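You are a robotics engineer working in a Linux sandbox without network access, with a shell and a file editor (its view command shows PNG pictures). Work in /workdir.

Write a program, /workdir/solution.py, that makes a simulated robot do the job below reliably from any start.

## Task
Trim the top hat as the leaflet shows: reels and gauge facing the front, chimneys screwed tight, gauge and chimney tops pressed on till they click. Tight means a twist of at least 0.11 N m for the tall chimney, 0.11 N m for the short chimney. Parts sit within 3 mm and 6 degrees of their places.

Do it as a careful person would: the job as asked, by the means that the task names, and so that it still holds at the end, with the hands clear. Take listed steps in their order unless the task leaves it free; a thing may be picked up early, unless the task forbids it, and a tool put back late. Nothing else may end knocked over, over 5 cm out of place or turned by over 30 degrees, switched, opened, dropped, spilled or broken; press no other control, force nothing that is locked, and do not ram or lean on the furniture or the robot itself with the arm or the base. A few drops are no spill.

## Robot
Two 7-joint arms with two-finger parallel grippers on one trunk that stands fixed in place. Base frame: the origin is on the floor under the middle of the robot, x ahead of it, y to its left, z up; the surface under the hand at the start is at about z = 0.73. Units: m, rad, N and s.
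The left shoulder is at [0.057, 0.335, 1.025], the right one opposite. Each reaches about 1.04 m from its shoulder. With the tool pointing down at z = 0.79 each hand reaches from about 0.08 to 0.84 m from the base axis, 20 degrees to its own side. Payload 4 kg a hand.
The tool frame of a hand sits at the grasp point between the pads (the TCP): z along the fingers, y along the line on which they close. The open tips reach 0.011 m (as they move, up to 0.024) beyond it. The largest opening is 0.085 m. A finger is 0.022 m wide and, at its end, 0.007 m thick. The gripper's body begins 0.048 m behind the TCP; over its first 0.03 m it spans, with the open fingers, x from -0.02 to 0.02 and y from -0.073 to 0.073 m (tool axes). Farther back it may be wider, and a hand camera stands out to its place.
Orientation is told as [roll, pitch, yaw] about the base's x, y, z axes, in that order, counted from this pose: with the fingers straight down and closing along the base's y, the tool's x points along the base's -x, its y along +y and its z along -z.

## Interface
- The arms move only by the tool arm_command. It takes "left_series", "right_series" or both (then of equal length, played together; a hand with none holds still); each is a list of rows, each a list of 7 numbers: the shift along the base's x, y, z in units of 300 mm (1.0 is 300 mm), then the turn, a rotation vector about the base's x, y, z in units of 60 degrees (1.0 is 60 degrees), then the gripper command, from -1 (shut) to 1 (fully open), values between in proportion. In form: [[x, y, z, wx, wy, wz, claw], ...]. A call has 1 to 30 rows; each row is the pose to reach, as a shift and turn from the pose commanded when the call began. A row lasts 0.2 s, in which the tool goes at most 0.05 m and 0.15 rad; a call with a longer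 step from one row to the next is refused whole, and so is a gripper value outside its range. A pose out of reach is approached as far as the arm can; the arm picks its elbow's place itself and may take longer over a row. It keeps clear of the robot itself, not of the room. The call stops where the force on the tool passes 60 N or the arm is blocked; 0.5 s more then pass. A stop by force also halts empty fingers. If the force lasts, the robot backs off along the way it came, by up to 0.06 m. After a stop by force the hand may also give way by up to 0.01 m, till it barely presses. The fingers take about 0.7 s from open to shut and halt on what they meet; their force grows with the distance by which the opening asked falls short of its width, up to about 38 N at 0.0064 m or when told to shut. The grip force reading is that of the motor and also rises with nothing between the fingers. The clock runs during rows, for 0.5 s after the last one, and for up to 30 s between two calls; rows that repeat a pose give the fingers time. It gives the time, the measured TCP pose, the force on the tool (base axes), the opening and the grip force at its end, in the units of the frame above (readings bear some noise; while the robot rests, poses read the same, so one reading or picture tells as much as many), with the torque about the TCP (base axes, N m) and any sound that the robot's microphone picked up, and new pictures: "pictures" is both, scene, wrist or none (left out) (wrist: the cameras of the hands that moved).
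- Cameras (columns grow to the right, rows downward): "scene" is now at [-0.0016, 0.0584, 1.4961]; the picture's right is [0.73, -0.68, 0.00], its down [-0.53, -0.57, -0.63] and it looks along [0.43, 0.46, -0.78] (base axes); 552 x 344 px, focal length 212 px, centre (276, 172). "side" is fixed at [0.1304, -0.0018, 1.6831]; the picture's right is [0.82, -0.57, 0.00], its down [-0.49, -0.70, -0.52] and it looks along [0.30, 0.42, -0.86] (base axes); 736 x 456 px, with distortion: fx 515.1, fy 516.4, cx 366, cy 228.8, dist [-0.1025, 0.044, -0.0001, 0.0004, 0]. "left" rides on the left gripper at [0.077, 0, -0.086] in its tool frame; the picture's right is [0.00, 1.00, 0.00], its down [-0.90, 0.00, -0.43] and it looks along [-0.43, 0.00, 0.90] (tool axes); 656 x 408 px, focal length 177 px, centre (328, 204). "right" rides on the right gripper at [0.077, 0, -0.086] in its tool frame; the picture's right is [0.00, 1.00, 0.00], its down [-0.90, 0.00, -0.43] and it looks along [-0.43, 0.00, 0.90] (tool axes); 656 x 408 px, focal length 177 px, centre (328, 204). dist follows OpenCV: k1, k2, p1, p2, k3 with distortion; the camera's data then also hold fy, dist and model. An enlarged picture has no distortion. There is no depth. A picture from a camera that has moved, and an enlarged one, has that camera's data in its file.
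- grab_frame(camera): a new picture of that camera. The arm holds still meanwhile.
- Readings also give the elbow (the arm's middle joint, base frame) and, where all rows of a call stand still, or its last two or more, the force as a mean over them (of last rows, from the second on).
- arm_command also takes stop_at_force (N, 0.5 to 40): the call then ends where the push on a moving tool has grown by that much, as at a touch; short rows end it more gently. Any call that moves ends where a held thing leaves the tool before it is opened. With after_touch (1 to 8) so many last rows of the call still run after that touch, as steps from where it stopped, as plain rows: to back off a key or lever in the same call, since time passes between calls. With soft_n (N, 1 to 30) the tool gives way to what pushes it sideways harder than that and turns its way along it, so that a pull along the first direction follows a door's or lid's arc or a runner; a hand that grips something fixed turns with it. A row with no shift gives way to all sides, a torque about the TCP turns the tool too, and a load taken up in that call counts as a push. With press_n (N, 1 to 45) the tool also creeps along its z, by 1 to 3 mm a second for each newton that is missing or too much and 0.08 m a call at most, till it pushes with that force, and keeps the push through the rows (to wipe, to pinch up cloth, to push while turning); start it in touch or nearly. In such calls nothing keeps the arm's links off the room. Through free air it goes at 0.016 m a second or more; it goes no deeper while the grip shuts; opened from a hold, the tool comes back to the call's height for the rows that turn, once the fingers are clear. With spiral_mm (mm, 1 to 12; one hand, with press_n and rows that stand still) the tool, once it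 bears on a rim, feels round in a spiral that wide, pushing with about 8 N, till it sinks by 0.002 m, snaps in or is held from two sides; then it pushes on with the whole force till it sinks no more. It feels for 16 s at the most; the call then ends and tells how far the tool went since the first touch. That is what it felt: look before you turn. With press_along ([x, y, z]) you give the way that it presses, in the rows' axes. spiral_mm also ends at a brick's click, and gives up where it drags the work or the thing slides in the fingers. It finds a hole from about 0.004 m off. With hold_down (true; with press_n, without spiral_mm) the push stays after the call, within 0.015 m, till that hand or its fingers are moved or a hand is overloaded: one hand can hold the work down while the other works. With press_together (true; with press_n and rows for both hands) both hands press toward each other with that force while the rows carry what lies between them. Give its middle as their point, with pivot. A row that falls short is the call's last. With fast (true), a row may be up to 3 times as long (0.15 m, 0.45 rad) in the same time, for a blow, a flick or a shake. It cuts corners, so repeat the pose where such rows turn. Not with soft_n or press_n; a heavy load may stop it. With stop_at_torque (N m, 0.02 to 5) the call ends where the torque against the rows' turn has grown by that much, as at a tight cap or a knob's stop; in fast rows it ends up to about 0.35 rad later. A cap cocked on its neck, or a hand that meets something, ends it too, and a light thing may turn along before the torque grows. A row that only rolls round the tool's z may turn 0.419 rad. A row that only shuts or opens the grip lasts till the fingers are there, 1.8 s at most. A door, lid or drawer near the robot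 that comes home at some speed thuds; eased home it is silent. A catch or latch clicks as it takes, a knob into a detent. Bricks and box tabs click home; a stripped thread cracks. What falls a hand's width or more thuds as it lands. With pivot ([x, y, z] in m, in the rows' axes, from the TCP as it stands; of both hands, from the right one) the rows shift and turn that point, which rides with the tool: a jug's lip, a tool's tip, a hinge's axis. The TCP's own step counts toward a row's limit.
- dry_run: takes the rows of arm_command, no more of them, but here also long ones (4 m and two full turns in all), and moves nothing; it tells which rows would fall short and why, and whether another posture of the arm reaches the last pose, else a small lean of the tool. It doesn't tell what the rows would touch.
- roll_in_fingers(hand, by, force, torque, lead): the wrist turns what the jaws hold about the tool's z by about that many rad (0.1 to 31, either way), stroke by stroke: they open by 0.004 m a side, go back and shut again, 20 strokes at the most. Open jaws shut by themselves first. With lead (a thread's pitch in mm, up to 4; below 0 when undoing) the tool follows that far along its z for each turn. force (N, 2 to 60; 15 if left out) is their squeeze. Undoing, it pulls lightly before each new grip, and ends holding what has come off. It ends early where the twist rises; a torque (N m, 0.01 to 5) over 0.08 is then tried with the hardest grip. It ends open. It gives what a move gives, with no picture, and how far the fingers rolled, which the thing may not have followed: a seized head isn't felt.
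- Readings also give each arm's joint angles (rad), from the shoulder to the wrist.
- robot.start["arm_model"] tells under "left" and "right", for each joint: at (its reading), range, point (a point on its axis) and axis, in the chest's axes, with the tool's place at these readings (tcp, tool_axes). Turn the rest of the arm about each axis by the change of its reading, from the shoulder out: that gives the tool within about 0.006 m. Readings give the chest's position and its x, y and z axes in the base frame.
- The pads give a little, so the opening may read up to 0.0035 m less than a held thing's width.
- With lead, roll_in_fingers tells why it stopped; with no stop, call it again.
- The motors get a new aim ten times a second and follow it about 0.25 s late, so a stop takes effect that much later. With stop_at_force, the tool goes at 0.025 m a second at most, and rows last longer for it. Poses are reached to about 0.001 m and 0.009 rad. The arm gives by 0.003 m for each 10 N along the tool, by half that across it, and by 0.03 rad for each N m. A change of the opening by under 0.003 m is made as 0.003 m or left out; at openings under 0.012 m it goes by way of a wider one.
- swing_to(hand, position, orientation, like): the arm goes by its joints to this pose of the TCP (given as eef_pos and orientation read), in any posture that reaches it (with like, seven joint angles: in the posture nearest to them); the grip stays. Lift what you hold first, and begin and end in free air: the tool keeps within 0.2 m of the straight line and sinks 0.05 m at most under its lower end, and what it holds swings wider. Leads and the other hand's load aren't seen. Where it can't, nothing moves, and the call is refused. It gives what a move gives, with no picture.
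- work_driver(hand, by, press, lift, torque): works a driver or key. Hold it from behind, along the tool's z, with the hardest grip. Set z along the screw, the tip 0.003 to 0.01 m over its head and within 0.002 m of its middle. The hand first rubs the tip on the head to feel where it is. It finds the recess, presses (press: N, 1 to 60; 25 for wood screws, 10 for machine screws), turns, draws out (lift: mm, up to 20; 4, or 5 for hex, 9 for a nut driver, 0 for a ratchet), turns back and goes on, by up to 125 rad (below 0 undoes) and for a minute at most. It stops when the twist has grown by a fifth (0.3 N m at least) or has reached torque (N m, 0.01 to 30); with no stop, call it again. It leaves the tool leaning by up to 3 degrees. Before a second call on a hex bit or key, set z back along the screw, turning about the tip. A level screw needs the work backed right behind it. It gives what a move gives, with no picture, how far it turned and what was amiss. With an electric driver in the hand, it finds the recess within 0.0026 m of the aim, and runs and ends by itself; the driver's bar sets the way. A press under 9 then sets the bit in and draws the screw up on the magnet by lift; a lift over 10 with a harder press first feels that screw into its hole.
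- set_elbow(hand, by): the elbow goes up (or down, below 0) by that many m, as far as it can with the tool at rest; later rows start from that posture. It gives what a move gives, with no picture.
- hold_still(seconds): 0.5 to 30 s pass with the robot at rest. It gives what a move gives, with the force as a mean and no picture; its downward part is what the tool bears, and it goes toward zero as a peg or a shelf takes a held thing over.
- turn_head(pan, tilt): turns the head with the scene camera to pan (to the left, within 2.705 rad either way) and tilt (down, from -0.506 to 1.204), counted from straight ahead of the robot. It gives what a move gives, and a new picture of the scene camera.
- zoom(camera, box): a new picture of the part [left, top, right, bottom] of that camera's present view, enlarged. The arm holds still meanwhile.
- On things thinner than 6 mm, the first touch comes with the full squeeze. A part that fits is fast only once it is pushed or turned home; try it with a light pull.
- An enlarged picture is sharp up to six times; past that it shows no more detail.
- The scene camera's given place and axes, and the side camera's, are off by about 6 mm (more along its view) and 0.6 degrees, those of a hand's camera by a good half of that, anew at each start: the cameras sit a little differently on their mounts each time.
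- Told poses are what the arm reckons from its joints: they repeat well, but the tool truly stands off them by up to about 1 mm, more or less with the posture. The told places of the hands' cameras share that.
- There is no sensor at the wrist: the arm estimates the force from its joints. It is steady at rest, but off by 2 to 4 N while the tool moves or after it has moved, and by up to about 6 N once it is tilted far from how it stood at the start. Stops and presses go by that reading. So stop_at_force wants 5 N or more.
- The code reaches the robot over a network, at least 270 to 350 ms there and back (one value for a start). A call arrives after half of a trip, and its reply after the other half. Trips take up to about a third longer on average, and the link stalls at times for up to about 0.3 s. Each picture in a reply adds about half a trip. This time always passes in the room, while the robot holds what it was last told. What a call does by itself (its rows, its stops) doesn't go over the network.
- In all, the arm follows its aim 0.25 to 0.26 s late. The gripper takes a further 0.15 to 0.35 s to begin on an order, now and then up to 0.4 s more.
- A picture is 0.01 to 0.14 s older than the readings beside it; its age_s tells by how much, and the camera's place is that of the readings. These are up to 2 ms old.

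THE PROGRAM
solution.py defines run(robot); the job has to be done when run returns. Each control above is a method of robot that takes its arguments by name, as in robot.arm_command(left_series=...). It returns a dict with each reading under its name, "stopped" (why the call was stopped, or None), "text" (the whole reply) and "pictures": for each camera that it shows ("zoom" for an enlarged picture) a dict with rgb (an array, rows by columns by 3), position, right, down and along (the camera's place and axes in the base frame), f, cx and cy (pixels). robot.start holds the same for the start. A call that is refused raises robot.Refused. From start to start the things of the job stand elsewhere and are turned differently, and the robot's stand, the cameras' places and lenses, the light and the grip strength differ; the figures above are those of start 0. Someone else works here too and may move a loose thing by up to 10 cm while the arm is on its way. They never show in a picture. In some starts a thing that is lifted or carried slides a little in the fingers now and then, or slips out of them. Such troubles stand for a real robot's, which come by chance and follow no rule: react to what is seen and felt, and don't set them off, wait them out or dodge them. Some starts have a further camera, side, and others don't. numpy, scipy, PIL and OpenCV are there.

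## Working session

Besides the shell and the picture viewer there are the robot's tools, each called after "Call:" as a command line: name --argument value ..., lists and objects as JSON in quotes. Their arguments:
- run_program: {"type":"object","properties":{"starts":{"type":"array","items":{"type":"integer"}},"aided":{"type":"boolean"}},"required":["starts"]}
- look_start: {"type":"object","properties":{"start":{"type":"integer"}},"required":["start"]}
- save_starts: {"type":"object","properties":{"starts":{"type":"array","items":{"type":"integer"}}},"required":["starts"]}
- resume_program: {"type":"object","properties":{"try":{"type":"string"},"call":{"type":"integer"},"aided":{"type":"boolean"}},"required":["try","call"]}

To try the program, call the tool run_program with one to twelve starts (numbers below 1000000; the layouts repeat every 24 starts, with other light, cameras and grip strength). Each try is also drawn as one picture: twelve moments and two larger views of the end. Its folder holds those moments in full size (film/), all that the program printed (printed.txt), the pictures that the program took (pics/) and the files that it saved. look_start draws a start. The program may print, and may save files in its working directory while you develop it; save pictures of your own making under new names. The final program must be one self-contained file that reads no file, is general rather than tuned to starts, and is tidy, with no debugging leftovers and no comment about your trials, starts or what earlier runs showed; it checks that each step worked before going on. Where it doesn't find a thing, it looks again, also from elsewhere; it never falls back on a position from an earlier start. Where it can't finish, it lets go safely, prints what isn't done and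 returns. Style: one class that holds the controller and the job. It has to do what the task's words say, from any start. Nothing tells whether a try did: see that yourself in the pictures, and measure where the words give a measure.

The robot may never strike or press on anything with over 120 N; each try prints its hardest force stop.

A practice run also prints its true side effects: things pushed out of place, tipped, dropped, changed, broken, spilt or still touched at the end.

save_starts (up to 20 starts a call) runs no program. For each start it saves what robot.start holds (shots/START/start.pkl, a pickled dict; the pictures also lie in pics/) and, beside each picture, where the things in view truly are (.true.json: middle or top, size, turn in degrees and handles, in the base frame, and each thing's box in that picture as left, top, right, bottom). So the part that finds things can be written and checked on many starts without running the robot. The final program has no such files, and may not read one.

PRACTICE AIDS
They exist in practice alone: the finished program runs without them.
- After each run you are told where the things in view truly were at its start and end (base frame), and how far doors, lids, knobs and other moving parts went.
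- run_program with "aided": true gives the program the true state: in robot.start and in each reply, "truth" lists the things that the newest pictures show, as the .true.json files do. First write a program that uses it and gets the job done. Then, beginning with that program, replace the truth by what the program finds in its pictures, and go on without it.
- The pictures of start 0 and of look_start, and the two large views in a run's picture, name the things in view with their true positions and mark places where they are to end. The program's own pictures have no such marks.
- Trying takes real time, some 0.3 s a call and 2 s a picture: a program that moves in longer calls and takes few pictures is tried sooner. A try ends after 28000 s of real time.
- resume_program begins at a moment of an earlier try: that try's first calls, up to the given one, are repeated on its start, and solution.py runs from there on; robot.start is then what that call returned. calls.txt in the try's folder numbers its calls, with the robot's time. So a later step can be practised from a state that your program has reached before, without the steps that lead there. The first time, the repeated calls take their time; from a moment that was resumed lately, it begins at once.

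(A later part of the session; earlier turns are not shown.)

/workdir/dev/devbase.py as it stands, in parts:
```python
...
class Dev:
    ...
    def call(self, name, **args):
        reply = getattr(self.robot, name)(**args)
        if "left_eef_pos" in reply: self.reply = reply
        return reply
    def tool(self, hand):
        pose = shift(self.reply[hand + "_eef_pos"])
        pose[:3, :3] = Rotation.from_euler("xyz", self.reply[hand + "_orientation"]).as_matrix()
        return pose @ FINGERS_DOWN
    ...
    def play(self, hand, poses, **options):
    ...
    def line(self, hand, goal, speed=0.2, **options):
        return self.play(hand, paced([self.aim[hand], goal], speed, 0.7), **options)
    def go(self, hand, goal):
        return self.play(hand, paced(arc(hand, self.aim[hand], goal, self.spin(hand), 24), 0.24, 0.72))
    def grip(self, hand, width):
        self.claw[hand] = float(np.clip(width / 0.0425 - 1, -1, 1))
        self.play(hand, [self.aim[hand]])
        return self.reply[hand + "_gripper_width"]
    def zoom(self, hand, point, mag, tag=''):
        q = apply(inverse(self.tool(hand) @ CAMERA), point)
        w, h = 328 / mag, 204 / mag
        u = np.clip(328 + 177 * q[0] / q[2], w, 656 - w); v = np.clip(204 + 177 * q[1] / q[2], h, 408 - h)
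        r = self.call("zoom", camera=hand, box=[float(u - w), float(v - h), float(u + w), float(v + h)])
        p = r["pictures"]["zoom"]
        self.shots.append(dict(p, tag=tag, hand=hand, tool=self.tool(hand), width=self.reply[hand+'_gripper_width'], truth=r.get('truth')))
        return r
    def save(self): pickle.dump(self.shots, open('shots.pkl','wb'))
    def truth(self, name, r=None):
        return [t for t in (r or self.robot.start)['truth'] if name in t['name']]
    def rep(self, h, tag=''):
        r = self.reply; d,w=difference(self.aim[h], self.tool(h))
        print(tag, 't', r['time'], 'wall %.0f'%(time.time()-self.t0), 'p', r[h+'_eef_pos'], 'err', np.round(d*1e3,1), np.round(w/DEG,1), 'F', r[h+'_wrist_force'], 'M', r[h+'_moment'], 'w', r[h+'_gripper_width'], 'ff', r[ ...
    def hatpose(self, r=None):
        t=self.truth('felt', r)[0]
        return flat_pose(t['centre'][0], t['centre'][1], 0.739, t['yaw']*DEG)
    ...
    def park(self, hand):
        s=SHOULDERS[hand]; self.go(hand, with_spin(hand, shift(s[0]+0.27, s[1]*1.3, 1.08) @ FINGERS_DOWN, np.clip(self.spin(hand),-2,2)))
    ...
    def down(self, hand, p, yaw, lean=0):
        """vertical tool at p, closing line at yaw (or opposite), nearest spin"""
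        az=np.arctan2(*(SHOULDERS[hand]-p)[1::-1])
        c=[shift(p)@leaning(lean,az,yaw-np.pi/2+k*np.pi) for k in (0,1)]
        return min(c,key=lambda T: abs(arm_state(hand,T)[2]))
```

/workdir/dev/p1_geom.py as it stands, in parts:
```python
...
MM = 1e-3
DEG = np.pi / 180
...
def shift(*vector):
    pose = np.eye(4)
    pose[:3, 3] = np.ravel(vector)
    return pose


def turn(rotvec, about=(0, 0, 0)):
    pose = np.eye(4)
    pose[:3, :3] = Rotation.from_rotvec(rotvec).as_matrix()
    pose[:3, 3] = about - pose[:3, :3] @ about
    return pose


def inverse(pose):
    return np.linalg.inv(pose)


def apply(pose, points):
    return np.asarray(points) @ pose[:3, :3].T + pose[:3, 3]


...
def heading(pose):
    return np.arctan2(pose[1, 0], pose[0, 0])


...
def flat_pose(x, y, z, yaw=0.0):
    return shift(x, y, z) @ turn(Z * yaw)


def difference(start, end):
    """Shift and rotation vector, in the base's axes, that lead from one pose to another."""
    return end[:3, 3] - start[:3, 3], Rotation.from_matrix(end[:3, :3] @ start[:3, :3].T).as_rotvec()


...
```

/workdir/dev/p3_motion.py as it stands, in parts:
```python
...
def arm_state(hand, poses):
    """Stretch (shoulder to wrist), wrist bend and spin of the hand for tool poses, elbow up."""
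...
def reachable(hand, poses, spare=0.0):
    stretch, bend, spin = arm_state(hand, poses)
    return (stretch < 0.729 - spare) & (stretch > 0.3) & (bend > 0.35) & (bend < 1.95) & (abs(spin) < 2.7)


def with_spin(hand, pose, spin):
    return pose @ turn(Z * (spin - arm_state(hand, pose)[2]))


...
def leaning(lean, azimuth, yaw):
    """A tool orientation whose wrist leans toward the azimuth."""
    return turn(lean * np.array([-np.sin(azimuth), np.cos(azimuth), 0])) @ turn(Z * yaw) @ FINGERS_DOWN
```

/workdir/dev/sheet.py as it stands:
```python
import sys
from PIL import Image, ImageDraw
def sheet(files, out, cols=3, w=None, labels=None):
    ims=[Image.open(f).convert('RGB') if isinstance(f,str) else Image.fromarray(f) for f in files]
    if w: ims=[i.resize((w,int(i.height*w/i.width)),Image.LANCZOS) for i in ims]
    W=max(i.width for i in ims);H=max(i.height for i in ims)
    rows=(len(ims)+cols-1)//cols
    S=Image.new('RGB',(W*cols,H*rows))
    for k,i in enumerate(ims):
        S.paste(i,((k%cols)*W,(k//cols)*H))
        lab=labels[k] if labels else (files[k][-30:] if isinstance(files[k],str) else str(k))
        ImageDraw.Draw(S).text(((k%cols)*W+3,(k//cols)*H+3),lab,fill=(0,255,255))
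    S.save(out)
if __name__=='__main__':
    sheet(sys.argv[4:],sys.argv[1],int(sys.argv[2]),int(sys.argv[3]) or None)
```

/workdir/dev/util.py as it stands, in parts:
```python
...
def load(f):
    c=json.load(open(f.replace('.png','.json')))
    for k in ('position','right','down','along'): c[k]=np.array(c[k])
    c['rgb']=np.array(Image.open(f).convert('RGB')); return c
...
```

View /workdir/dev/a.png

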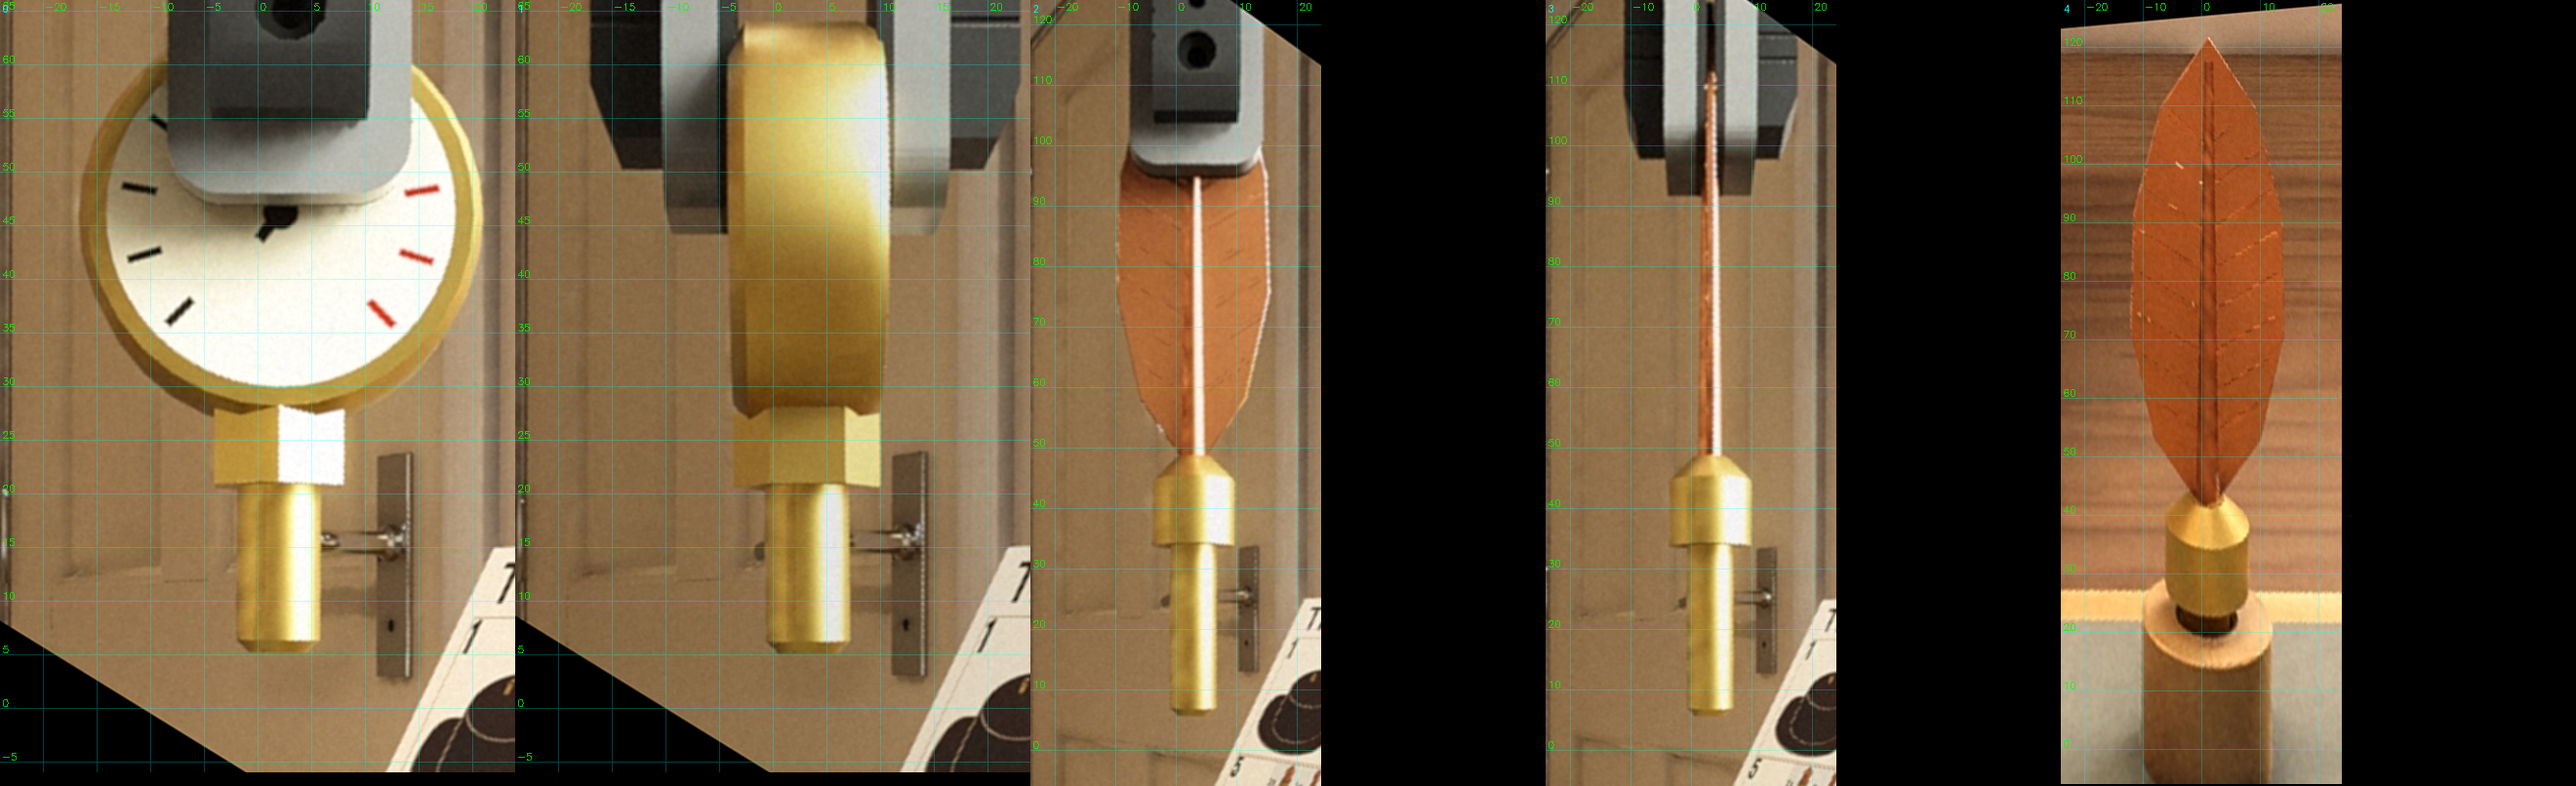

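```bash
cd /workdir
cat > dev/t6.py <<'E'
def pose_of(t):
    return flat_pose(*t['centre'][:2],t['foot_top_z'][0],t['yaw']*DEG)
def tell(b,*names):
    r=b.call('grab_frame',camera='side')
    print('   truth',[(t['name'][:12],t['centre'],t['yaw'],t['tilt']) for t in r['truth'] if any(n in t['name'] for n in names)])
    return r
def carry(b,G,Q,w,tag,force=10,hover=0.05,release=True,up=0.15):
    h='left'
    b.grip(h,w); b.go(h,shift(0,0,0.97-G[2,3])@G); b.line(h,shift(0,0,0.03)@G); b.line(h,G,0.1); b.grip(h,0); b.rep(h,tag+' grip')
    b.line(h,shift(0,0,0.04)@G,0.08); b.line(h,shift(0,0,0.99-G[2,3])@G); b.rep(h,tag+' up')
    b.go(h,shift(0,0,0.99-Q[2,3])@Q); b.line(h,shift(0,0,hover)@Q); b.zoom(h,Q[:3,3]-Z*0.02,3,tag)
    b.line(h,shift(0,0,-0.004)@Q,0.04,stop_at_force=force); print(tag,'short by',np.round(difference(Q,b.tool(h))[0]*1e3,1))
    if release:
        b.grip(h,w); b.line(h,shift(0,0,0.03)@b.aim[h],0.1); b.line(h,shift(0,0,0.97-b.aim[h][2,3])@b.aim[h])
def run(robot):
    b=Dev(robot); H=b.hatpose(); P=lambda *p: apply(H,np.array(p)*MM); yaw=heading(H)
    b.park('right')
    B=pose_of(b.truth('hatband')[0])@shift(0,0.0148,0)
    G=b.down('left',apply(B,[0,-0.114,0.032]),heading(B)); Q=H@shift(0,0,0.004)@inverse(B)@G
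    if not reachable('left',Q): G=G@turn(Z*np.pi); Q=Q@turn(Z*np.pi)
    print(arm_state('left',G),arm_state('left',Q))
    carry(b,G,Q,0.03,'band',hover=0.1); r=tell(b,'felt','band'); H=b.hatpose(r)
    for k,c in ((0,'red'),(2,'green'),(4,'purple')):
        t=pose_of(b.truth(c)[0]); a=(-142+26*k)*DEG
        G=b.down('left',t[:3,3]+Z*0.04,yaw+np.pi/2); Q=b.down('left',P(114*np.cos(a),114*np.sin(a),46.5),yaw+a+np.pi/2)
        carry(b,G,Q,0.036,c)
    r=tell(b,'felt','band','reel'); H=b.hatpose(r)
    t=pose_of(b.truth('plate')[0])@shift(0,-0.001,0); G=b.down('left',apply(t,[0,-0.022,0.031]),yaw); Q=H@shift(0,-0.0043,0.09)@inverse(t)@G
    carry(b,G,Q,0.04,'plate'); r=tell(b,'felt','plate'); H=b.hatpose(r)
    t=pose_of(b.truth('short')[0]); G=b.down('left',t[:3,3]+Z*0.028,yaw); Q=with_spin('left',b.down('left',P(34,15.7,94+28),yaw),-1.0)
    carry(b,G,Q,0.04,'short',release=False,force=6); tell(b,'felt','short')
    for i in range(12):
        r=b.call('roll_in_fingers',hand='left',by=3.14,force=20,torque=0.14,lead=1.25); b.aim['left']=b.tool('left'); b.rep('left','roll'); tell(b,'felt','short')
        if 'twist' in r['text'] or 'tight' in r['text']: break
    b.save()
E
sed -i 's/(stretch > 0.3)/(stretch > 0.26)/' dev/p3_motion.py
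cat dev/p1_geom.py dev/p3_motion.py dev/devbase.py dev/t6.py > solution.py; python3 -c "import solution"
```

```text
(no output)
```

Call:
run_program --starts '[6]' --aided true

```text
start 6: the program ran to its end; ended at 294 s after 101 calls; force stops 0; side effects: none; picture: runs/009_start6/film.png
truly, at the start (base frame, m): felt top hat middle [0.45, 0.5, 0.794], turned -90.0 degrees; leather hatband middle [0.431, 0.821, 0.756], turned -156.0 degrees; red thread reel middle [0.325, 0.23, 0.757], turned -90.0 degrees; yellow thread reel middle [0.325, 0.35, 0.757], turned -90.0 degrees; green thread reel middle [0.33, 0.17, 0.757], turned -90.0 degrees; blue thread reel middle [0.325, 0.29, 0.757], turned -90.0 degrees; purple thread reel middle [0.385, 0.195, 0.757], turned -90.0 degrees; copper feather middle [0.575, 0.245, 0.8], turned -90.0 degrees; copper feather middle [0.575, 0.185, 0.8], turned -90.0 degrees; crown plate middle [0.476, 0.275, 0.748], turned -90.0 degrees; tall chimney middle [0.51, 0.175, 0.773], turned -90.0 degrees; cone cowl middle [0.265, 0.148, 0.744], turned -86.0 degrees; short chimney middle [0.445, 0.175, 0.762], turned -90.0 degrees; ball whistle middle [0.261, 0.235, 0.743], turned 4.0 degrees; steam gauge middle [0.57, 0.32, 0.769], turned -90.0 degrees; grey project board middle [0.45, 0.5, 0.746], turned -90.0 degrees
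truly, at the end (base frame, m): felt top hat middle [0.45, 0.499, 0.794], turned -90.0 degrees; leather hatband middle [0.434, 0.499, 0.76], turned -90.0 degrees; red thread reel middle [0.379, 0.588, 0.764], turned 128.0 degrees; yellow thread reel middle [0.325, 0.35, 0.757], turned -90.0 degrees; green thread reel middle [0.335, 0.498, 0.764], turned -17.0 degrees; blue thread reel middle [0.325, 0.29, 0.757], turned -90.0 degrees; purple thread reel middle [0.38, 0.41, 0.764], turned 52.0 degrees; copper feather middle [0.575, 0.245, 0.8], turned -90.0 degrees; copper feather middle [0.575, 0.185, 0.8], turned -90.0 degrees; crown plate middle [0.446, 0.498, 0.84], turned -90.0 degrees; tall chimney middle [0.51, 0.175, 0.773], turned -90.0 degrees; cone cowl middle [0.265, 0.148, 0.744], turned -86.0 degrees; short chimney middle [0.466, 0.465, 0.857], turned -28.0 degrees; ball whistle middle [0.261, 0.235, 0.743], turned 4.0 degrees; steam gauge middle [0.57, 0.32, 0.769], turned -90.0 degrees; grey project board middle [0.45, 0.5, 0.746], turned -90.0 degrees
changed by as much as was asked; the commanded pose now lies on the row's line, as far along as the tool got
short short by [ 0.4 -0.4  5. ]
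   truth [('felt top hat', [0.449, 0.5, 0.794], -90.0, 0), ('short chimne', [0.465, 0.466, 0.861], -14.0, 0)]
roll t 179.6 wall 284 p [0.4651, 0.4657, 0.8653] err [0. 0. 0.] [0. 0. 0.] F [-0.5, 0.3, -0.6] M [-0.03, 0.06, 0.06] w 0.0408 ff 0.1 j3,7 -0.654 1.703 spin 2.13 |  fingers rolled: 3.142 strokes: 2
   truth [('felt top hat', [0.449, 0.5, 0.794], -90.0, 0), ('short chimne', [0.465, 0.466, 0.86], 166.0, 0)]
roll t 199.5 wall 343 p [0.465, 0.4651, 0.8651] err [0. 0. 0.] [0. 0. 0.] F [1.1, 0.7, 0.4] M [-0.06, 0.2, -0.1] w 0.0408 ff 0.0 j3,7 -0.595 1.74 spin 2.13 |  fingers rolled: 3.142 strokes: 3
   truth [('felt top hat', [0.449, 0.5, 0.794], -90.0, 0), ('short chimne', [0.465, 0.466, 0.859], -14.0, 0)]
roll t 219.7 wall 424 p [0.4652, 0.4655, 0.8646] err [0. 0. 0.] [0. 0. 0.] F [2.5, -0.1, -0.3] M [-0.03, 0.26, 0.06] w 0.0408 ff 0.2 j3,7 -0.579 1.756 spin 2.13 |  fingers rolled: 3.142 strokes: 3
   truth [('felt top hat', [0.449, 0.5, 0.794], -90.0, 0), ('short chimne', [0.465, 0.466, 0.859], 166.0, 0)]
roll t 239.9 wall 508 p [0.4649, 0.4653, 0.8641] err [0. 0. 0.] [0. 0. 0.] F [-1.0, -0.1, -0.2] M [0.11, -0.07, 0.04] w 0.0408 ff 0.0 j3,7 -0.569 1.765 spin 2.14 |  fingers rolled: 3.142 strokes: 3
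   truth [('felt top hat', [0.45, 0.5, 0.794], -90.0, 0), ('short chimne', [0.465, 0.466, 0.858], -14.0, 0)]
roll t 260.1 wall 581 p [0.4653, 0.4658, 0.8634] err [0. 0. 0.] [0. 0. 0.] F [-0.1, -0.1, 0.1] M [0.19, -0.13, 0.01] w 0.0408 ff 0.0 j3,7 -0.559 1.77 spin 2.14 |  fingers rolled: 3.142 strokes: 3
   truth [('felt top hat', [0.45, 0.5, 0.794], -90.0, 0), ('short chimne', [0.466, 0.466, 0.858], 166.0, 0)]
roll t 280.0 wall 657 p [0.4653, 0.4654, 0.8631] err [0. 0. 0.] [0. 0. 0.] F [-0.2, -0.4, 0.6] M [-0.1, 0.13, 0.01] w 0.0408 ff 0.1 j3,7 -0.552 1.773 spin 2.14 |  fingers rolled: 3.142 strokes: 3
   truth [('felt top hat', [0.45, 0.5, 0.794], -90.0, 0), ('short chimne', [0.466, 0.466, 0.857], -14.0, 0)]
roll t 292.9 wall 708 p [0.4655, 0.465, 0.8632] err [0. 0. 0.] [0. 0. 0.] F [0.7, 0.0, 0.1] M [-0.12, 0.22, -0.22] w 0.0408 ff 0.2 j3,7 -0.62 1.974 spin 2.39 | the twist at the wrist rose to the torque asked for fingers rolled: 0.035 strokes: 2 stopped: the twist at the wrist rose to the torque asked for
   truth [('felt top hat', [0.45, 0.499, 0.794], -90.0, 0), ('short chimne', [0.466, 0.465, 0.857], -28.0, 0)]
```

```bash
cd /workdir && cat runs/009_start6/printed.txt | cut -c1-215 | head -36; tail -22 runs/009_start6/calls.txt | cut -c1-200
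```

```text
(array(0.67133967), np.float64(1.16386704373868), np.float64(2.2057797552579146)) (array(0.3295698), np.float64(0.3284558658733229), np.float64(0.5520591862252072))
band grip t 17.9 wall 13 p [0.3904, 0.9116, 0.7706] err [-0.3 -0.  -0.4] [0. 0. 0.] F [-0.8, 0.0, 1.0] M [-0.14, 0.01, 0.08] w 0.0056 ff 34.4 j3,7 -0.113 2.155 spin 2.21 |  
band up t 22.0 wall 20 p [0.3909, 0.9116, 0.9896] err [ 0.2 -0.  -0.4] [ 0.  -0.1  0. ] F [-0.4, -0.3, -3.3] M [0.16, 0.02, -0.1] w 0.0056 ff 33.7 j3,7 -0.119 2.185 spin 2.21 |  
  ! t 32.4 wall 42 p [0.3359, 0.4993, 0.7746] err [0. 0. 0.] [0. 0. 0.] F [-1.0, 0.9, 0.6] M [-0.17, 0.03, 0.11] w 0.0056 ff 33.9 j3,7 -0.019 0.524 spin 0.55 | stopped in row 14 (left hand): the force on the tool ch
band short by [-0.1 -0.7 -0.4]
   truth [('felt top hat', [0.449, 0.5, 0.794], -90.0, 0), ('leather hatb', [0.435, 0.5, 0.76], -90.0, 0)]
red grip t 47.5 wall 58 p [0.3248, 0.2304, 0.7788] err [-0.2  0.4 -0.2] [0.1 0.1 0.3] F [0.3, 0.4, 0.4] M [0.07, 0.12, 0.13] w 0.0281 ff 35.6 j3,7 -0.237 0.764 spin 1.21 |  
red up t 51.1 wall 62 p [0.325, 0.231, 0.9895] err [ 0.   1.  -0.5] [0.1 0.2 0.3] F [0.4, 0.7, -1.7] M [-0.03, 0.04, 0.02] w 0.0281 ff 36.0 j3,7 -0.522 1.196 spin 1.21 |  
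  ! t 62.2 wall 78 p [0.3792, 0.5902, 0.8096] err [0. 0. 0.] [0. 0. 0.] F [1.4, 2.8, 0.7] M [-0.49, 0.35, -0.09] w 0.0281 ff 35.7 j3,7 0.126 -1.435 spin -1.55 | stopped in row 6 (left hand): the force on the tool ch
red short by [ 0.4  0.4 24.1]
green grip t 78.9 wall 93 p [0.3291, 0.1703, 0.7789] err [-0.9  0.3 -0.1] [-0.   0.2  0.1] F [-1.3, -0.6, 0.1] M [0.05, -0.17, 0.01] w 0.0281 ff 35.7 j3,7 -0.368 0.485 spin 1.04 |  
green up t 82.5 wall 98 p [0.3291, 0.1706, 0.9906] err [-0.9  0.6  0.6] [ 0.  -0.   0.1] F [1.8, 0.3, -0.5] M [-0.11, 0.28, -0.21] w 0.0269 ff 35.5 j3,7 -0.698 0.935 spin 1.04 |  
  ! t 91.5 wall 115 p [0.3348, 0.4998, 0.7855] err [0. 0. 0.] [0. 0. 0.] F [-0.3, -0.7, 0.8] M [0.16, 0.06, 0.05] w 0.0269 ff 35.8 j3,7 -0.084 0.412 spin 0.53 | stopped in row 8 (left hand): the force on the tool ch
green short by [-0.2 -0.2  0. ]
purple grip t 105.3 wall 132 p [0.3842, 0.1953, 0.7788] err [-0.8  0.3 -0.2] [-0.1  0.4 -0.1] F [1.9, 1.6, -0.2] M [-0.12, 0.31, -0.07] w 0.0281 ff 35.9 j3,7 -0.403 0.67 spin 1.18 |  
purple up t 108.9 wall 138 p [0.385, 0.1954, 0.9907] err [0.  0.4 0.7] [-0.1  0.3 -0.1] F [1.0, 0.1, 0.2] M [0.18, 0.17, -0.16] w 0.0281 ff 35.6 j3,7 -0.679 1.014 spin 1.18 |  
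  ! t 119.3 wall 160 p [0.3785, 0.4109, 0.7856] err [0. 0. 0.] [0. 0. 0.] F [-0.1, 1.0, -0.1] M [-0.03, 0.02, 0.01] w 0.0281 ff 35.6 j3,7 -0.096 -0.773 spin -0.64 | stopped in row 8 (left hand): the force on the too
purple short by [-0.3  0.7  0.1]
   truth [('felt top hat', [0.449, 0.5, 0.794], -90.0, 0), ('leather hatb', [0.433, 0.501, 0.76], -90.0, 0), ('red thread r', [0.378, 0.589, 0.764], 128.0, 0), ('yellow threa', [0.325, 0.35, 0.757], -90.0, 0), ('gre
plate grip t 133.3 wall 178 p [0.4529, 0.275, 0.7699] err [-0.1  0.  -0.1] [ 0.  -0.2  0.1] F [-1.3, 0.3, -0.9] M [-0.07, -0.35, 0.08] w 0.0189 ff 35.7 j3,7 -0.239 -0.443 spin -0.14 |  
plate up t 136.9 wall 185 p [0.4527, 0.2749, 0.9897] err [-0.3 -0.1 -0.3] [-0.1 -0.1  0.2] F [-1.5, -0.7, -2.0] M [0.11, -0.14, -0.23] w 0.0189 ff 35.3 j3,7 -0.405 -0.267 spin -0.14 |  
plate short by [-0.3 -0.3 -1.5]
   truth [('felt top hat', [0.449, 0.5, 0.794], -90.0, 0), ('crown plate', [0.445, 0.5, 0.84], -90.0, 0)]
short grip t 158.2 wall 220 p [0.4449, 0.1749, 0.7672] err [-0.1 -0.1  0.2] [0.  0.  0.1] F [0.7, -0.4, 0.4] M [0.19, -0.01, 0.06] w 0.0264 ff 35.3 j3,7 -0.267 -0.703 spin -0.38 |  
short up t 161.8 wall 227 p [0.4452, 0.175, 0.9896] err [ 0.2  0.  -0.4] [0.  0.  0.1] F [1.1, 0.7, -1.5] M [-0.03, 0.31, -0.14] w 0.0264 ff 35.7 j3,7 -0.428 -0.531 spin -0.38 |  
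  ! t 169.8 wall 243 p [0.4651, 0.4656, 0.866] err [0. 0. 0.] [0. 0. 0.] F [2.4, 0.4, 1.7] M [-0.02, 0.23, -0.02] w 0.0264 ff 36.1 j3,7 -0.012 -1.004 spin -1.00 | stopped in row 8 (left hand): the force on the tool 
short short by [ 0.4 -0.4  5. ]
   truth [('felt top hat', [0.449, 0.5, 0.794], -90.0, 0), ('short chimne', [0.465, 0.466, 0.861], -14.0, 0)]
roll t 179.6 wall 284 p [0.4651, 0.4657, 0.8653] err [0. 0. 0.] [0. 0. 0.] F [-0.5, 0.3, -0.6] M [-0.03, 0.06, 0.06] w 0.0408 ff 0.1 j3,7 -0.654 1.703 spin 2.13 |  fingers rolled: 3.142 strokes: 2
   truth [('felt top hat', [0.449, 0.5, 0.794], -90.0, 0), ('short chimne', [0.465, 0.466, 0.86], 166.0, 0)]
roll t 199.5 wall 343 p [0.465, 0.4651, 0.8651] err [0. 0. 0.] [0. 0. 0.] F [1.1, 0.7, 0.4] M [-0.06, 0.2, -0.1] w 0.0408 ff 0.0 j3,7 -0.595 1.74 spin 2.13 |  fingers rolled: 3.142 strokes: 3
   truth [('felt top hat', [0.449, 0.5, 0.794], -90.0, 0), ('short chimne', [0.465, 0.466, 0.859], -14.0, 0)]
roll t 219.7 wall 424 p [0.4652, 0.4655, 0.8646] err [0. 0. 0.] [0. 0. 0.] F [2.5, -0.1, -0.3] M [-0.03, 0.26, 0.06] w 0.0408 ff 0.2 j3,7 -0.579 1.756 spin 2.13 |  fingers rolled: 3.142 strokes: 3
   truth [('felt top hat', [0.449, 0.5, 0.794], -90.0, 0), ('short chimne', [0.465, 0.466, 0.859], 166.0, 0)]
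roll t 239.9 wall 508 p [0.4649, 0.4653, 0.8641] err [0. 0. 0.] [0. 0. 0.] F [-1.0, -0.1, -0.2] M [0.11, -0.07, 0.04] w 0.0408 ff 0.0 j3,7 -0.569 1.765 spin 2.14 |  fingers rolled: 3.142 strokes: 3
   truth [('felt top hat', [0.45, 0.5, 0.794], -90.0, 0), ('short chimne', [0.465, 0.466, 0.858], -14.0, 0)]
80 158.2 s arm_command
81 159.8 s arm_command
82 161.8 s arm_command
83 164.9 s arm_command
84 166.3 s arm_command
85 166.7 s zoom
86 169.8 s arm_command
87 170.1 s grab_frame
88 179.6 s roll_in_fingers
89 179.9 s grab_frame
90 199.5 s roll_in_fingers
91 199.8 s grab_frame
92 219.7 s roll_in_fingers
93 220.0 s grab_frame
94 239.9 s roll_in_fingers
95 240.2 s grab_frame
96 260.1 s roll_in_fingers
97 260.4 s grab_frame
98 280.0 s roll_in_fingers
99 280.3 s grab_frame
100 292.9 s roll_in_fingers
101 293.2 s grab_frame
```

View /workdir/runs/009_start6/film.png

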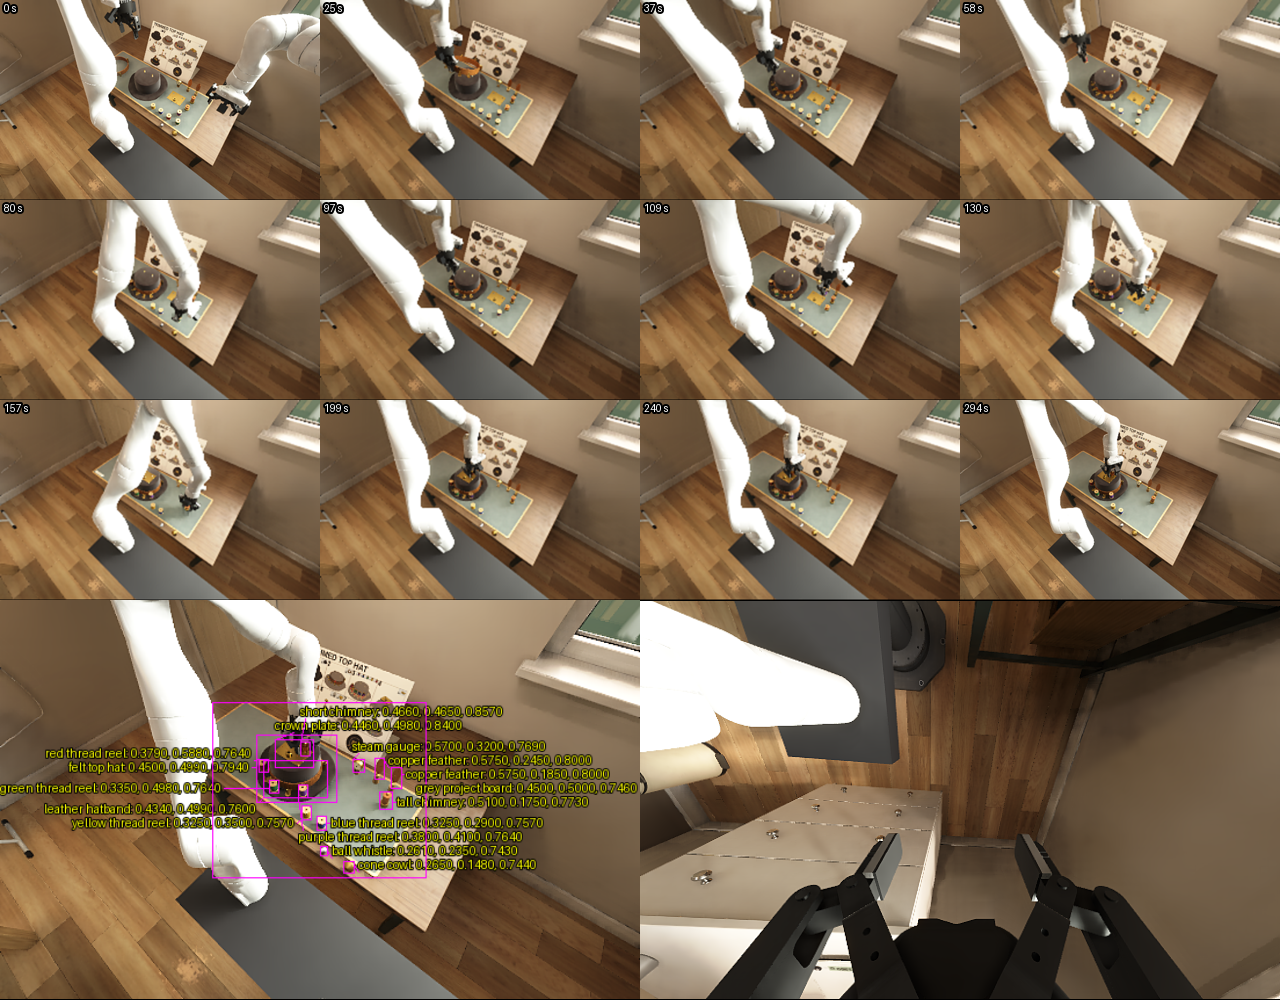

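```bash
cd /workdir && python3 - <<'E'
s=open('dev/t6.py').read()
head=s[:s.index('def run(robot)')]
open('dev/tcommon.py','w').write(head)
s=open('dev/devbase.py').read()
s=s.replace("""'|', r['stopped'] or '', ' '.join(l for l in r['text'].split('\\n') if not l.startswith(('left_','right_','time','chest','head','left joints','right joints'))))""","""'|', ' '.join(l for l in r['text'].split('\\n') if not l.startswith(('left_','right_','time','chest','head','left joints','right joints'))).replace('the commanded pose now lies on the row\\'s line, as far along as the tool got','').replace('changed by as much as was asked','')[:170])""")
open('dev/devbase.py','w').write(s)
E
cat > dev/t7.py <<'E'
def hold(point,lean,az,depth=0.012):
    return shift(point)@leaning(lean*DEG,az*DEG,az*DEG)@shift(0,0,-depth)
def run(robot):
    b=Dev(robot); H=b.hatpose(); P=lambda *p: apply(H,np.array(p)*MM); yaw=heading(H); h='left'
    b.park('right')
    t=pose_of(b.truth('plate')[0])@shift(0,-0.001,0); G=hold(apply(t,[0,-0.022,0.017]),30,158,0.017); Q=H@shift(0,-0.0043,0.0915)@inverse(t)@G
    carry(b,G,Q,0.04,'plate'); r=tell(b,'felt','plate'); H=b.hatpose(r)
    t=pose_of(b.truth('short')[0]); G=hold(t[:3,3]+Z*0.019,30,140); c=P(34,15.7,95.5+19); Q=hold(c,30,160)
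    carry(b,G,Q,0.04,'short',release=False,force=6); tell(b,'felt','short')
    c=apply(b.tool(h),[0,0,0.012]); c[2]-=0.0005; az=160
    for i in range(20):
        n=int((az-110)/8)+1; drop=(az-110)/360*0.00125
        ok=b.play(h,[hold(c-Z*drop*k/n,30,az+(110-az)*k/n) for k in range(1,n+1)],stop_at_torque=0.15); b.rep(h,'stroke %d'%i)
        if i%3==0 or not ok: tell(b,'felt','short')
        if not ok and 'reach' not in b.reply['text']: break
        c[2]-=drop; b.grip(h,0.038); az=210
        b.play(h,[hold(c,30,110+100*k/12) for k in range(1,13)]); b.grip(h,0); b.rep(h,'  shut')
    b.call('hold_still',seconds=0.5); b.rep(h,'still')
    b.save()
E
cat dev/p1_geom.py dev/p3_motion.py dev/devbase.py dev/tcommon.py dev/t7.py > solution.py; python3 -c "import solution"
```

```text
(no output)
```

Call:
run_program --starts '[4]' --aided true

```text
start 4: the program ran to its end; ended at 62 s after 31 calls; force stops 0; side effects: none; picture: runs/010_start4/film.png
truly, at the start (base frame, m): felt top hat middle [0.788, 0.091, 0.794], turned -135.0 degrees; leather hatband middle [1.019, 0.316, 0.756], turned -16.0 degrees; red thread reel middle [0.51, -0.013, 0.757], turned -135.0 degrees; yellow thread reel middle [0.594, 0.072, 0.757], turned -135.0 degrees; green thread reel middle [0.486, -0.06, 0.757], turned -125.0 degrees; blue thread reel middle [0.552, 0.03, 0.757], turned -135.0 degrees; purple thread reel middle [0.522, -0.089, 0.757], turned 52.0 degrees; copper feather middle [0.698, -0.178, 0.8], turned -135.0 degrees; copper feather middle [0.656, -0.221, 0.8], turned -135.0 degrees; crown plate middle [0.649, -0.087, 0.748], turned -135.0 degrees; tall chimney middle [0.603, -0.182, 0.773], turned -135.0 degrees; cone cowl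 middle [0.504, -0.209, 0.751], turned -16.0 degrees; short chimney middle [0.557, -0.137, 0.762], turned -135.0 degrees; ball whistle middle [0.499, -0.126, 0.752], turned -136.0 degrees; steam gauge middle [0.748, -0.121, 0.769], turned -135.0 degrees
truly, at the end (base frame, m): felt top hat middle [0.79, 0.091, 0.794], turned -135.0 degrees; leather hatband middle [1.019, 0.316, 0.756], turned -16.0 degrees; red thread reel middle [0.51, -0.013, 0.757], turned -135.0 degrees; yellow thread reel middle [0.594, 0.072, 0.757], turned -135.0 degrees; green thread reel middle [0.486, -0.06, 0.757], turned -125.0 degrees; blue thread reel middle [0.552, 0.03, 0.757], turned -135.0 degrees; purple thread reel middle [0.522, -0.089, 0.757], turned 52.0 degrees; copper feather middle [0.698, -0.178, 0.8], turned -135.0 degrees; copper feather middle [0.656, -0.221, 0.8], turned -135.0 degrees; crown plate middle [0.786, 0.094, 0.84], turned -135.0 degrees; tall chimney middle [0.603, -0.182, 0.773], turned -135.0 degrees; cone cowl middle [0.504, -0.209, 0.751], turned -16.0 degrees; short chimney middle [0.562, -0.133, 0.762], turned -138.0 degrees; ball whistle middle [0.499, -0.126, 0.752], turned -136.0 degrees; steam gauge middle [0.748, -0.121, 0.769], turned -135.0 degrees; grey project board middle [0.788, 0.092, 0.746], turned -135.0 degrees
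 -0.0676, 0.7709] err [-0.2 -0.   0.2] [ 0.1 -0.1  0.3] F [-0.1, -1.5, -0.4] M [0.12, -0.15, 0.1] w 0.02 ff 32.3 j3,7 0.11 -0.63 spin -0.87 | 
plate up t 18.9 wall 27 p [0.6251, -0.0674, 0.9903] err [0.2 0.2 0.3] [ 0.1 -0.1  0.3] F [3.0, -0.9, -2.1] M [0.18, 0.12, -0.34] w 0.02 ff 31.7 j3,7 -0.079 -0.478 spin -0.42 | 
  ! t 27.1 wall 46 p [0.7617, 0.1132, 0.8661] err [0. 0. 0.] [0. 0. 0.] F [-1.7, -0.5, 0.3] M [0.32, -0.03, 0.03] w 0.02 ff 31.6 j3,7 -0.19 -0.024 spin 0.19 | stopped in row 8 (left hand): the force on the tool ; 
plate short by [0.2 0.4 3.9]
   truth [('felt top hat', [0.79, 0.091, 0.794], -135.0, 0), ('crown plate', [0.787, 0.093, 0.84], -135.0, 0)]
short grip t 46.7 wall 95 p [0.5552, -0.1405, 0.7805] err [ 2.8 -7.4 12.1] [-0.9 -0.3 -0.6] F [0.1, -4.8, 13.1] M [0.21, -0.02, 0.16] w 0.0488 ff 16.2 j3,7 -0.04 -0.36 spin -0.33 | 
  ! t 48.2 wall 101 p [0.5516, -0.1337, 0.807] err [0. 0. 0.] [0. 0. 0.] F [-0.6, -1.3, -1.3] M [0.27, -0.29, -0.23] w 0.0172 ff 2.2 j3,7 -0.061 -0.344 spin -0.20 | stopped in row 4 (left hand): the held thing left the tool; the commanded pose is now the measured one
short up t 50.2 wall 106 p [0.5518, -0.1325, 0.9909] err [-0.6  0.6  0.9] [-0.1  0.   0.1] F [0.5, -1.4, -0.9] M [0.28, -0.16, -0.12] w 0.0 ff 17.5 j3,7 -0.194 -0.243 spin -0.11 | 
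  ! t 57.8 wall 118 p [0.7709, 0.0576, 0.8737] err [0. 0. 0.] [0. 0. 0.] F [0.2, -0.8, -0.5] M [0.25, -0.14, -0.12] w 0.0 ff 18.2 j3,7 -0.11 -0.122 spin -0.02 | stopped in row 7 (left hand): the force on the tool ; 
short short by [-0.5 -0.3  9.8]
   truth [('felt top hat', [0.79, 0.091, 0.794], -135.0, 0), ('short chimne', [0.562, -0.133, 0.762], -138.0, 0)]
  ! t 59.8 wall 127 p [0.7721, 0.0597, 0.8746] err [0. 0. 0.] [0. 0. 0.] F [1.3, -2.0, -0.5] M [0.39, -0.11, -0.09] w 0.0 ff 18.4 j3,7 -0.286 0.157 spin 0.40 | stopped in row 3 (left hand): the torque grew by the amount asked; the commanded pose is now the measured one
stroke 0 t 59.8 wall 127 p [0.7721, 0.0597, 0.8746] err [0. 0. 0.] [0. 0. 0.] F [1.3, -2.0, -0.5] M [0.39, -0.11, -0.09] w 0.0 ff 18.4 j3,7 -0.286 0.157 spin 0.40 | stopped in row 3 (left hand): the torque grew by the amount asked; the commanded pose is now the measured one
   truth [('felt top hat', [0.79, 0.091, 0.794], -135.0, 0), ('short chimne', [0.562, -0.133, 0.762], -138.0, 0)]
still t 61.6 wall 131 p [0.7715, 0.059, 0.8745] err [-0.6 -0.7 -0.1] [-0.   0.  -0.1] F [1.0, -1.5, -0.8] M [0.31, -0.12, -0.16] w 0.0 ff 18.1 j3,7 -0.286 0.157 spin 0.40 |
```

```bash
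cd /workdir && cat runs/010_start4/printed.txt | sed 's/j3,7.*spin [-0-9.]*//' | cut -c1-200 | head -70
```

```text
plate grip t 15.2 wall 19 p [0.6247, -0.0676, 0.7709] err [-0.2 -0.   0.2] [ 0.1 -0.1  0.3] F [-0.1, -1.5, -0.4] M [0.12, -0.15, 0.1] w 0.02 ff 32.3  | 
plate up t 18.9 wall 27 p [0.6251, -0.0674, 0.9903] err [0.2 0.2 0.3] [ 0.1 -0.1  0.3] F [3.0, -0.9, -2.1] M [0.18, 0.12, -0.34] w 0.02 ff 31.7  | 
  ! t 27.1 wall 46 p [0.7617, 0.1132, 0.8661] err [0. 0. 0.] [0. 0. 0.] F [-1.7, -0.5, 0.3] M [0.32, -0.03, 0.03] w 0.02 ff 31.6  | stopped in row 8 (left hand): the force on the tool ; 
plate short by [0.2 0.4 3.9]
   truth [('felt top hat', [0.79, 0.091, 0.794], -135.0, 0), ('crown plate', [0.787, 0.093, 0.84], -135.0, 0)]
short grip t 46.7 wall 95 p [0.5552, -0.1405, 0.7805] err [ 2.8 -7.4 12.1] [-0.9 -0.3 -0.6] F [0.1, -4.8, 13.1] M [0.21, -0.02, 0.16] w 0.0488 ff 16.2  | 
  ! t 48.2 wall 101 p [0.5516, -0.1337, 0.807] err [0. 0. 0.] [0. 0. 0.] F [-0.6, -1.3, -1.3] M [0.27, -0.29, -0.23] w 0.0172 ff 2.2  | stopped in row 4 (left hand): the held thing left the tool; the 
short up t 50.2 wall 106 p [0.5518, -0.1325, 0.9909] err [-0.6  0.6  0.9] [-0.1  0.   0.1] F [0.5, -1.4, -0.9] M [0.28, -0.16, -0.12] w 0.0 ff 17.5  | 
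  ! t 57.8 wall 118 p [0.7709, 0.0576, 0.8737] err [0. 0. 0.] [0. 0. 0.] F [0.2, -0.8, -0.5] M [0.25, -0.14, -0.12] w 0.0 ff 18.2  | stopped in row 7 (left hand): the force on the tool ; 
short short by [-0.5 -0.3  9.8]
   truth [('felt top hat', [0.79, 0.091, 0.794], -135.0, 0), ('short chimne', [0.562, -0.133, 0.762], -138.0, 0)]
  ! t 59.8 wall 127 p [0.7721, 0.0597, 0.8746] err [0. 0. 0.] [0. 0. 0.] F [1.3, -2.0, -0.5] M [0.39, -0.11, -0.09] w 0.0 ff 18.4  | stopped in row 3 (left hand): the torque grew by the amount asked; 
stroke 0 t 59.8 wall 127 p [0.7721, 0.0597, 0.8746] err [0. 0. 0.] [0. 0. 0.] F [1.3, -2.0, -0.5] M [0.39, -0.11, -0.09] w 0.0 ff 18.4  | stopped in row 3 (left hand): the torque grew by the amount as
   truth [('felt top hat', [0.79, 0.091, 0.794], -135.0, 0), ('short chimne', [0.562, -0.133, 0.762], -138.0, 0)]
still t 61.6 wall 131 p [0.7715, 0.059, 0.8745] err [-0.6 -0.7 -0.1] [-0.   0.  -0.1] F [1.0, -1.5, -0.8] M [0.31, -0.12, -0.16] w 0.0 ff 18.1  | 
```

```bash
cd /workdir && ls runs/010_start4/film runs/010_start4/pics | tr '\n' ' '; cat runs/010_start4/calls.txt | tr '\n' ';'; python3 - <<'E'
import pickle,sys,glob; sys.path.insert(0,'dev')
from sheet import sheet
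S=pickle.load(open('runs/010_start4/shots.pkl','rb'))
F=sorted(glob.glob('runs/010_start4/film/*.png'))
sheet([s['rgb'] for s in S]+F[7:11],'dev/a.png',3,620)
for s in S: print([(t['name'],t['centre']) for t in s['truth']])
import json
for f in sorted(glob.glob('runs/010_start4/pics/*side*.json')): print(f)
E
```

```text
runs/010_start4/film: 00_0s.png 01_5s.png 02_10s.png 03_17s.png 04_23s.png 05_29s.png 06_34s.png 07_41s.png 08_47s.png 09_53s.png 10_58s.png 11_62s.png  runs/010_start4/pics: 000_left.json 000_left.png 000_right.json 000_right.png 000_scene.json 000_scene.png 000_side.json 000_side.png 015_zoom.json 015_zoom.png 021_side.json 021_side.png 035_zoom.json 035_zoom.png 037_side.json 037_side.png 040_side.json 040_side.png 1 3.3 s arm_command;2 5.2 s arm_command;3 10.3 s arm_command;4 12.4 s arm_command;5 13.8 s arm_command;6 15.2 s arm_command;7 16.9 s arm_command;8 18.9 s arm_command;9 21.7 s arm_command;10 23.3 s arm_command;11 23.6 s zoom;12 27.1 s arm_command;13 28.7 s arm_command;14 31.0 s arm_command;15 32.6 s arm_command;16 32.9 s grab_frame;17 34.1 s arm_command;18 36.8 s arm_command;19 38.8 s arm_command;20 40.9 s arm_command;21 46.7 s arm_command;22 48.2 s arm_command;23 50.2 s arm_command;24 52.9 s arm_command;25 54.3 s arm_command;26 54.7 s zoom;27 57.8 s arm_command;28 58.2 s grab_frame;29 59.8 s arm_command;30 60.1 s grab_frame;31 61.6 s hold_still;[('felt top hat', [0.788, 0.091, 0.794]), ('leather hatband', [1.019, 0.316, 0.756]), ('red thread reel', [0.51, -0.013, 0.757]), ('yellow thread reel', [0.594, 0.072, 0.757]), ('green thread reel', [0.486, -0.06, 0.757]), ('blue thread reel', [0.552, 0.03, 0.757]), ('purple thread reel', [0.522, -0.089, 0.757]), ('copper feather', [0.698, -0.178, 0.8]), ('copper feather', [0.656, -0.221, 0.8]), ('crown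 plate', [0.786, 0.093, 0.89]), ('tall chimney', [0.603, -0.182, 0.773]), ('cone cowl', [0.504, -0.209, 0.751]), ('short chimney', [0.557, -0.137, 0.762]), ('ball whistle', [0.499, -0.126, 0.752]), ('steam gauge', [0.748, -0.121, 0.769]), ('grey project board', [0.788, 0.091, 0.746])]
[('felt top hat', [0.79, 0.091, 0.794]), ('leather hatband', [1.019, 0.316, 0.756]), ('red thread reel', [0.51, -0.013, 0.757]), ('yellow thread reel', [0.594, 0.072, 0.757]), ('green thread reel', [0.486, -0.06, 0.757]), ('blue thread reel', [0.552, 0.03, 0.757]), ('purple thread reel', [0.522, -0.089, 0.757]), ('copper feather', [0.698, -0.178, 0.8]), ('copper feather', [0.656, -0.221, 0.8]), ('crown plate', [0.787, 0.093, 0.84]), ('tall chimney', [0.603, -0.182, 0.773]), ('cone cowl', [0.504, -0.209, 0.751]), ('short chimney', [0.562, -0.133, 0.762]), ('ball whistle', [0.499, -0.126, 0.752]), ('steam gauge', [0.748, -0.121, 0.769]), ('grey project board', [0.788, 0.092, 0.746])]
runs/010_start4/pics/000_side.json
runs/010_start4/pics/021_side.json
runs/010_start4/pics/037_side.json
runs/010_start4/pics/040_side.json
```

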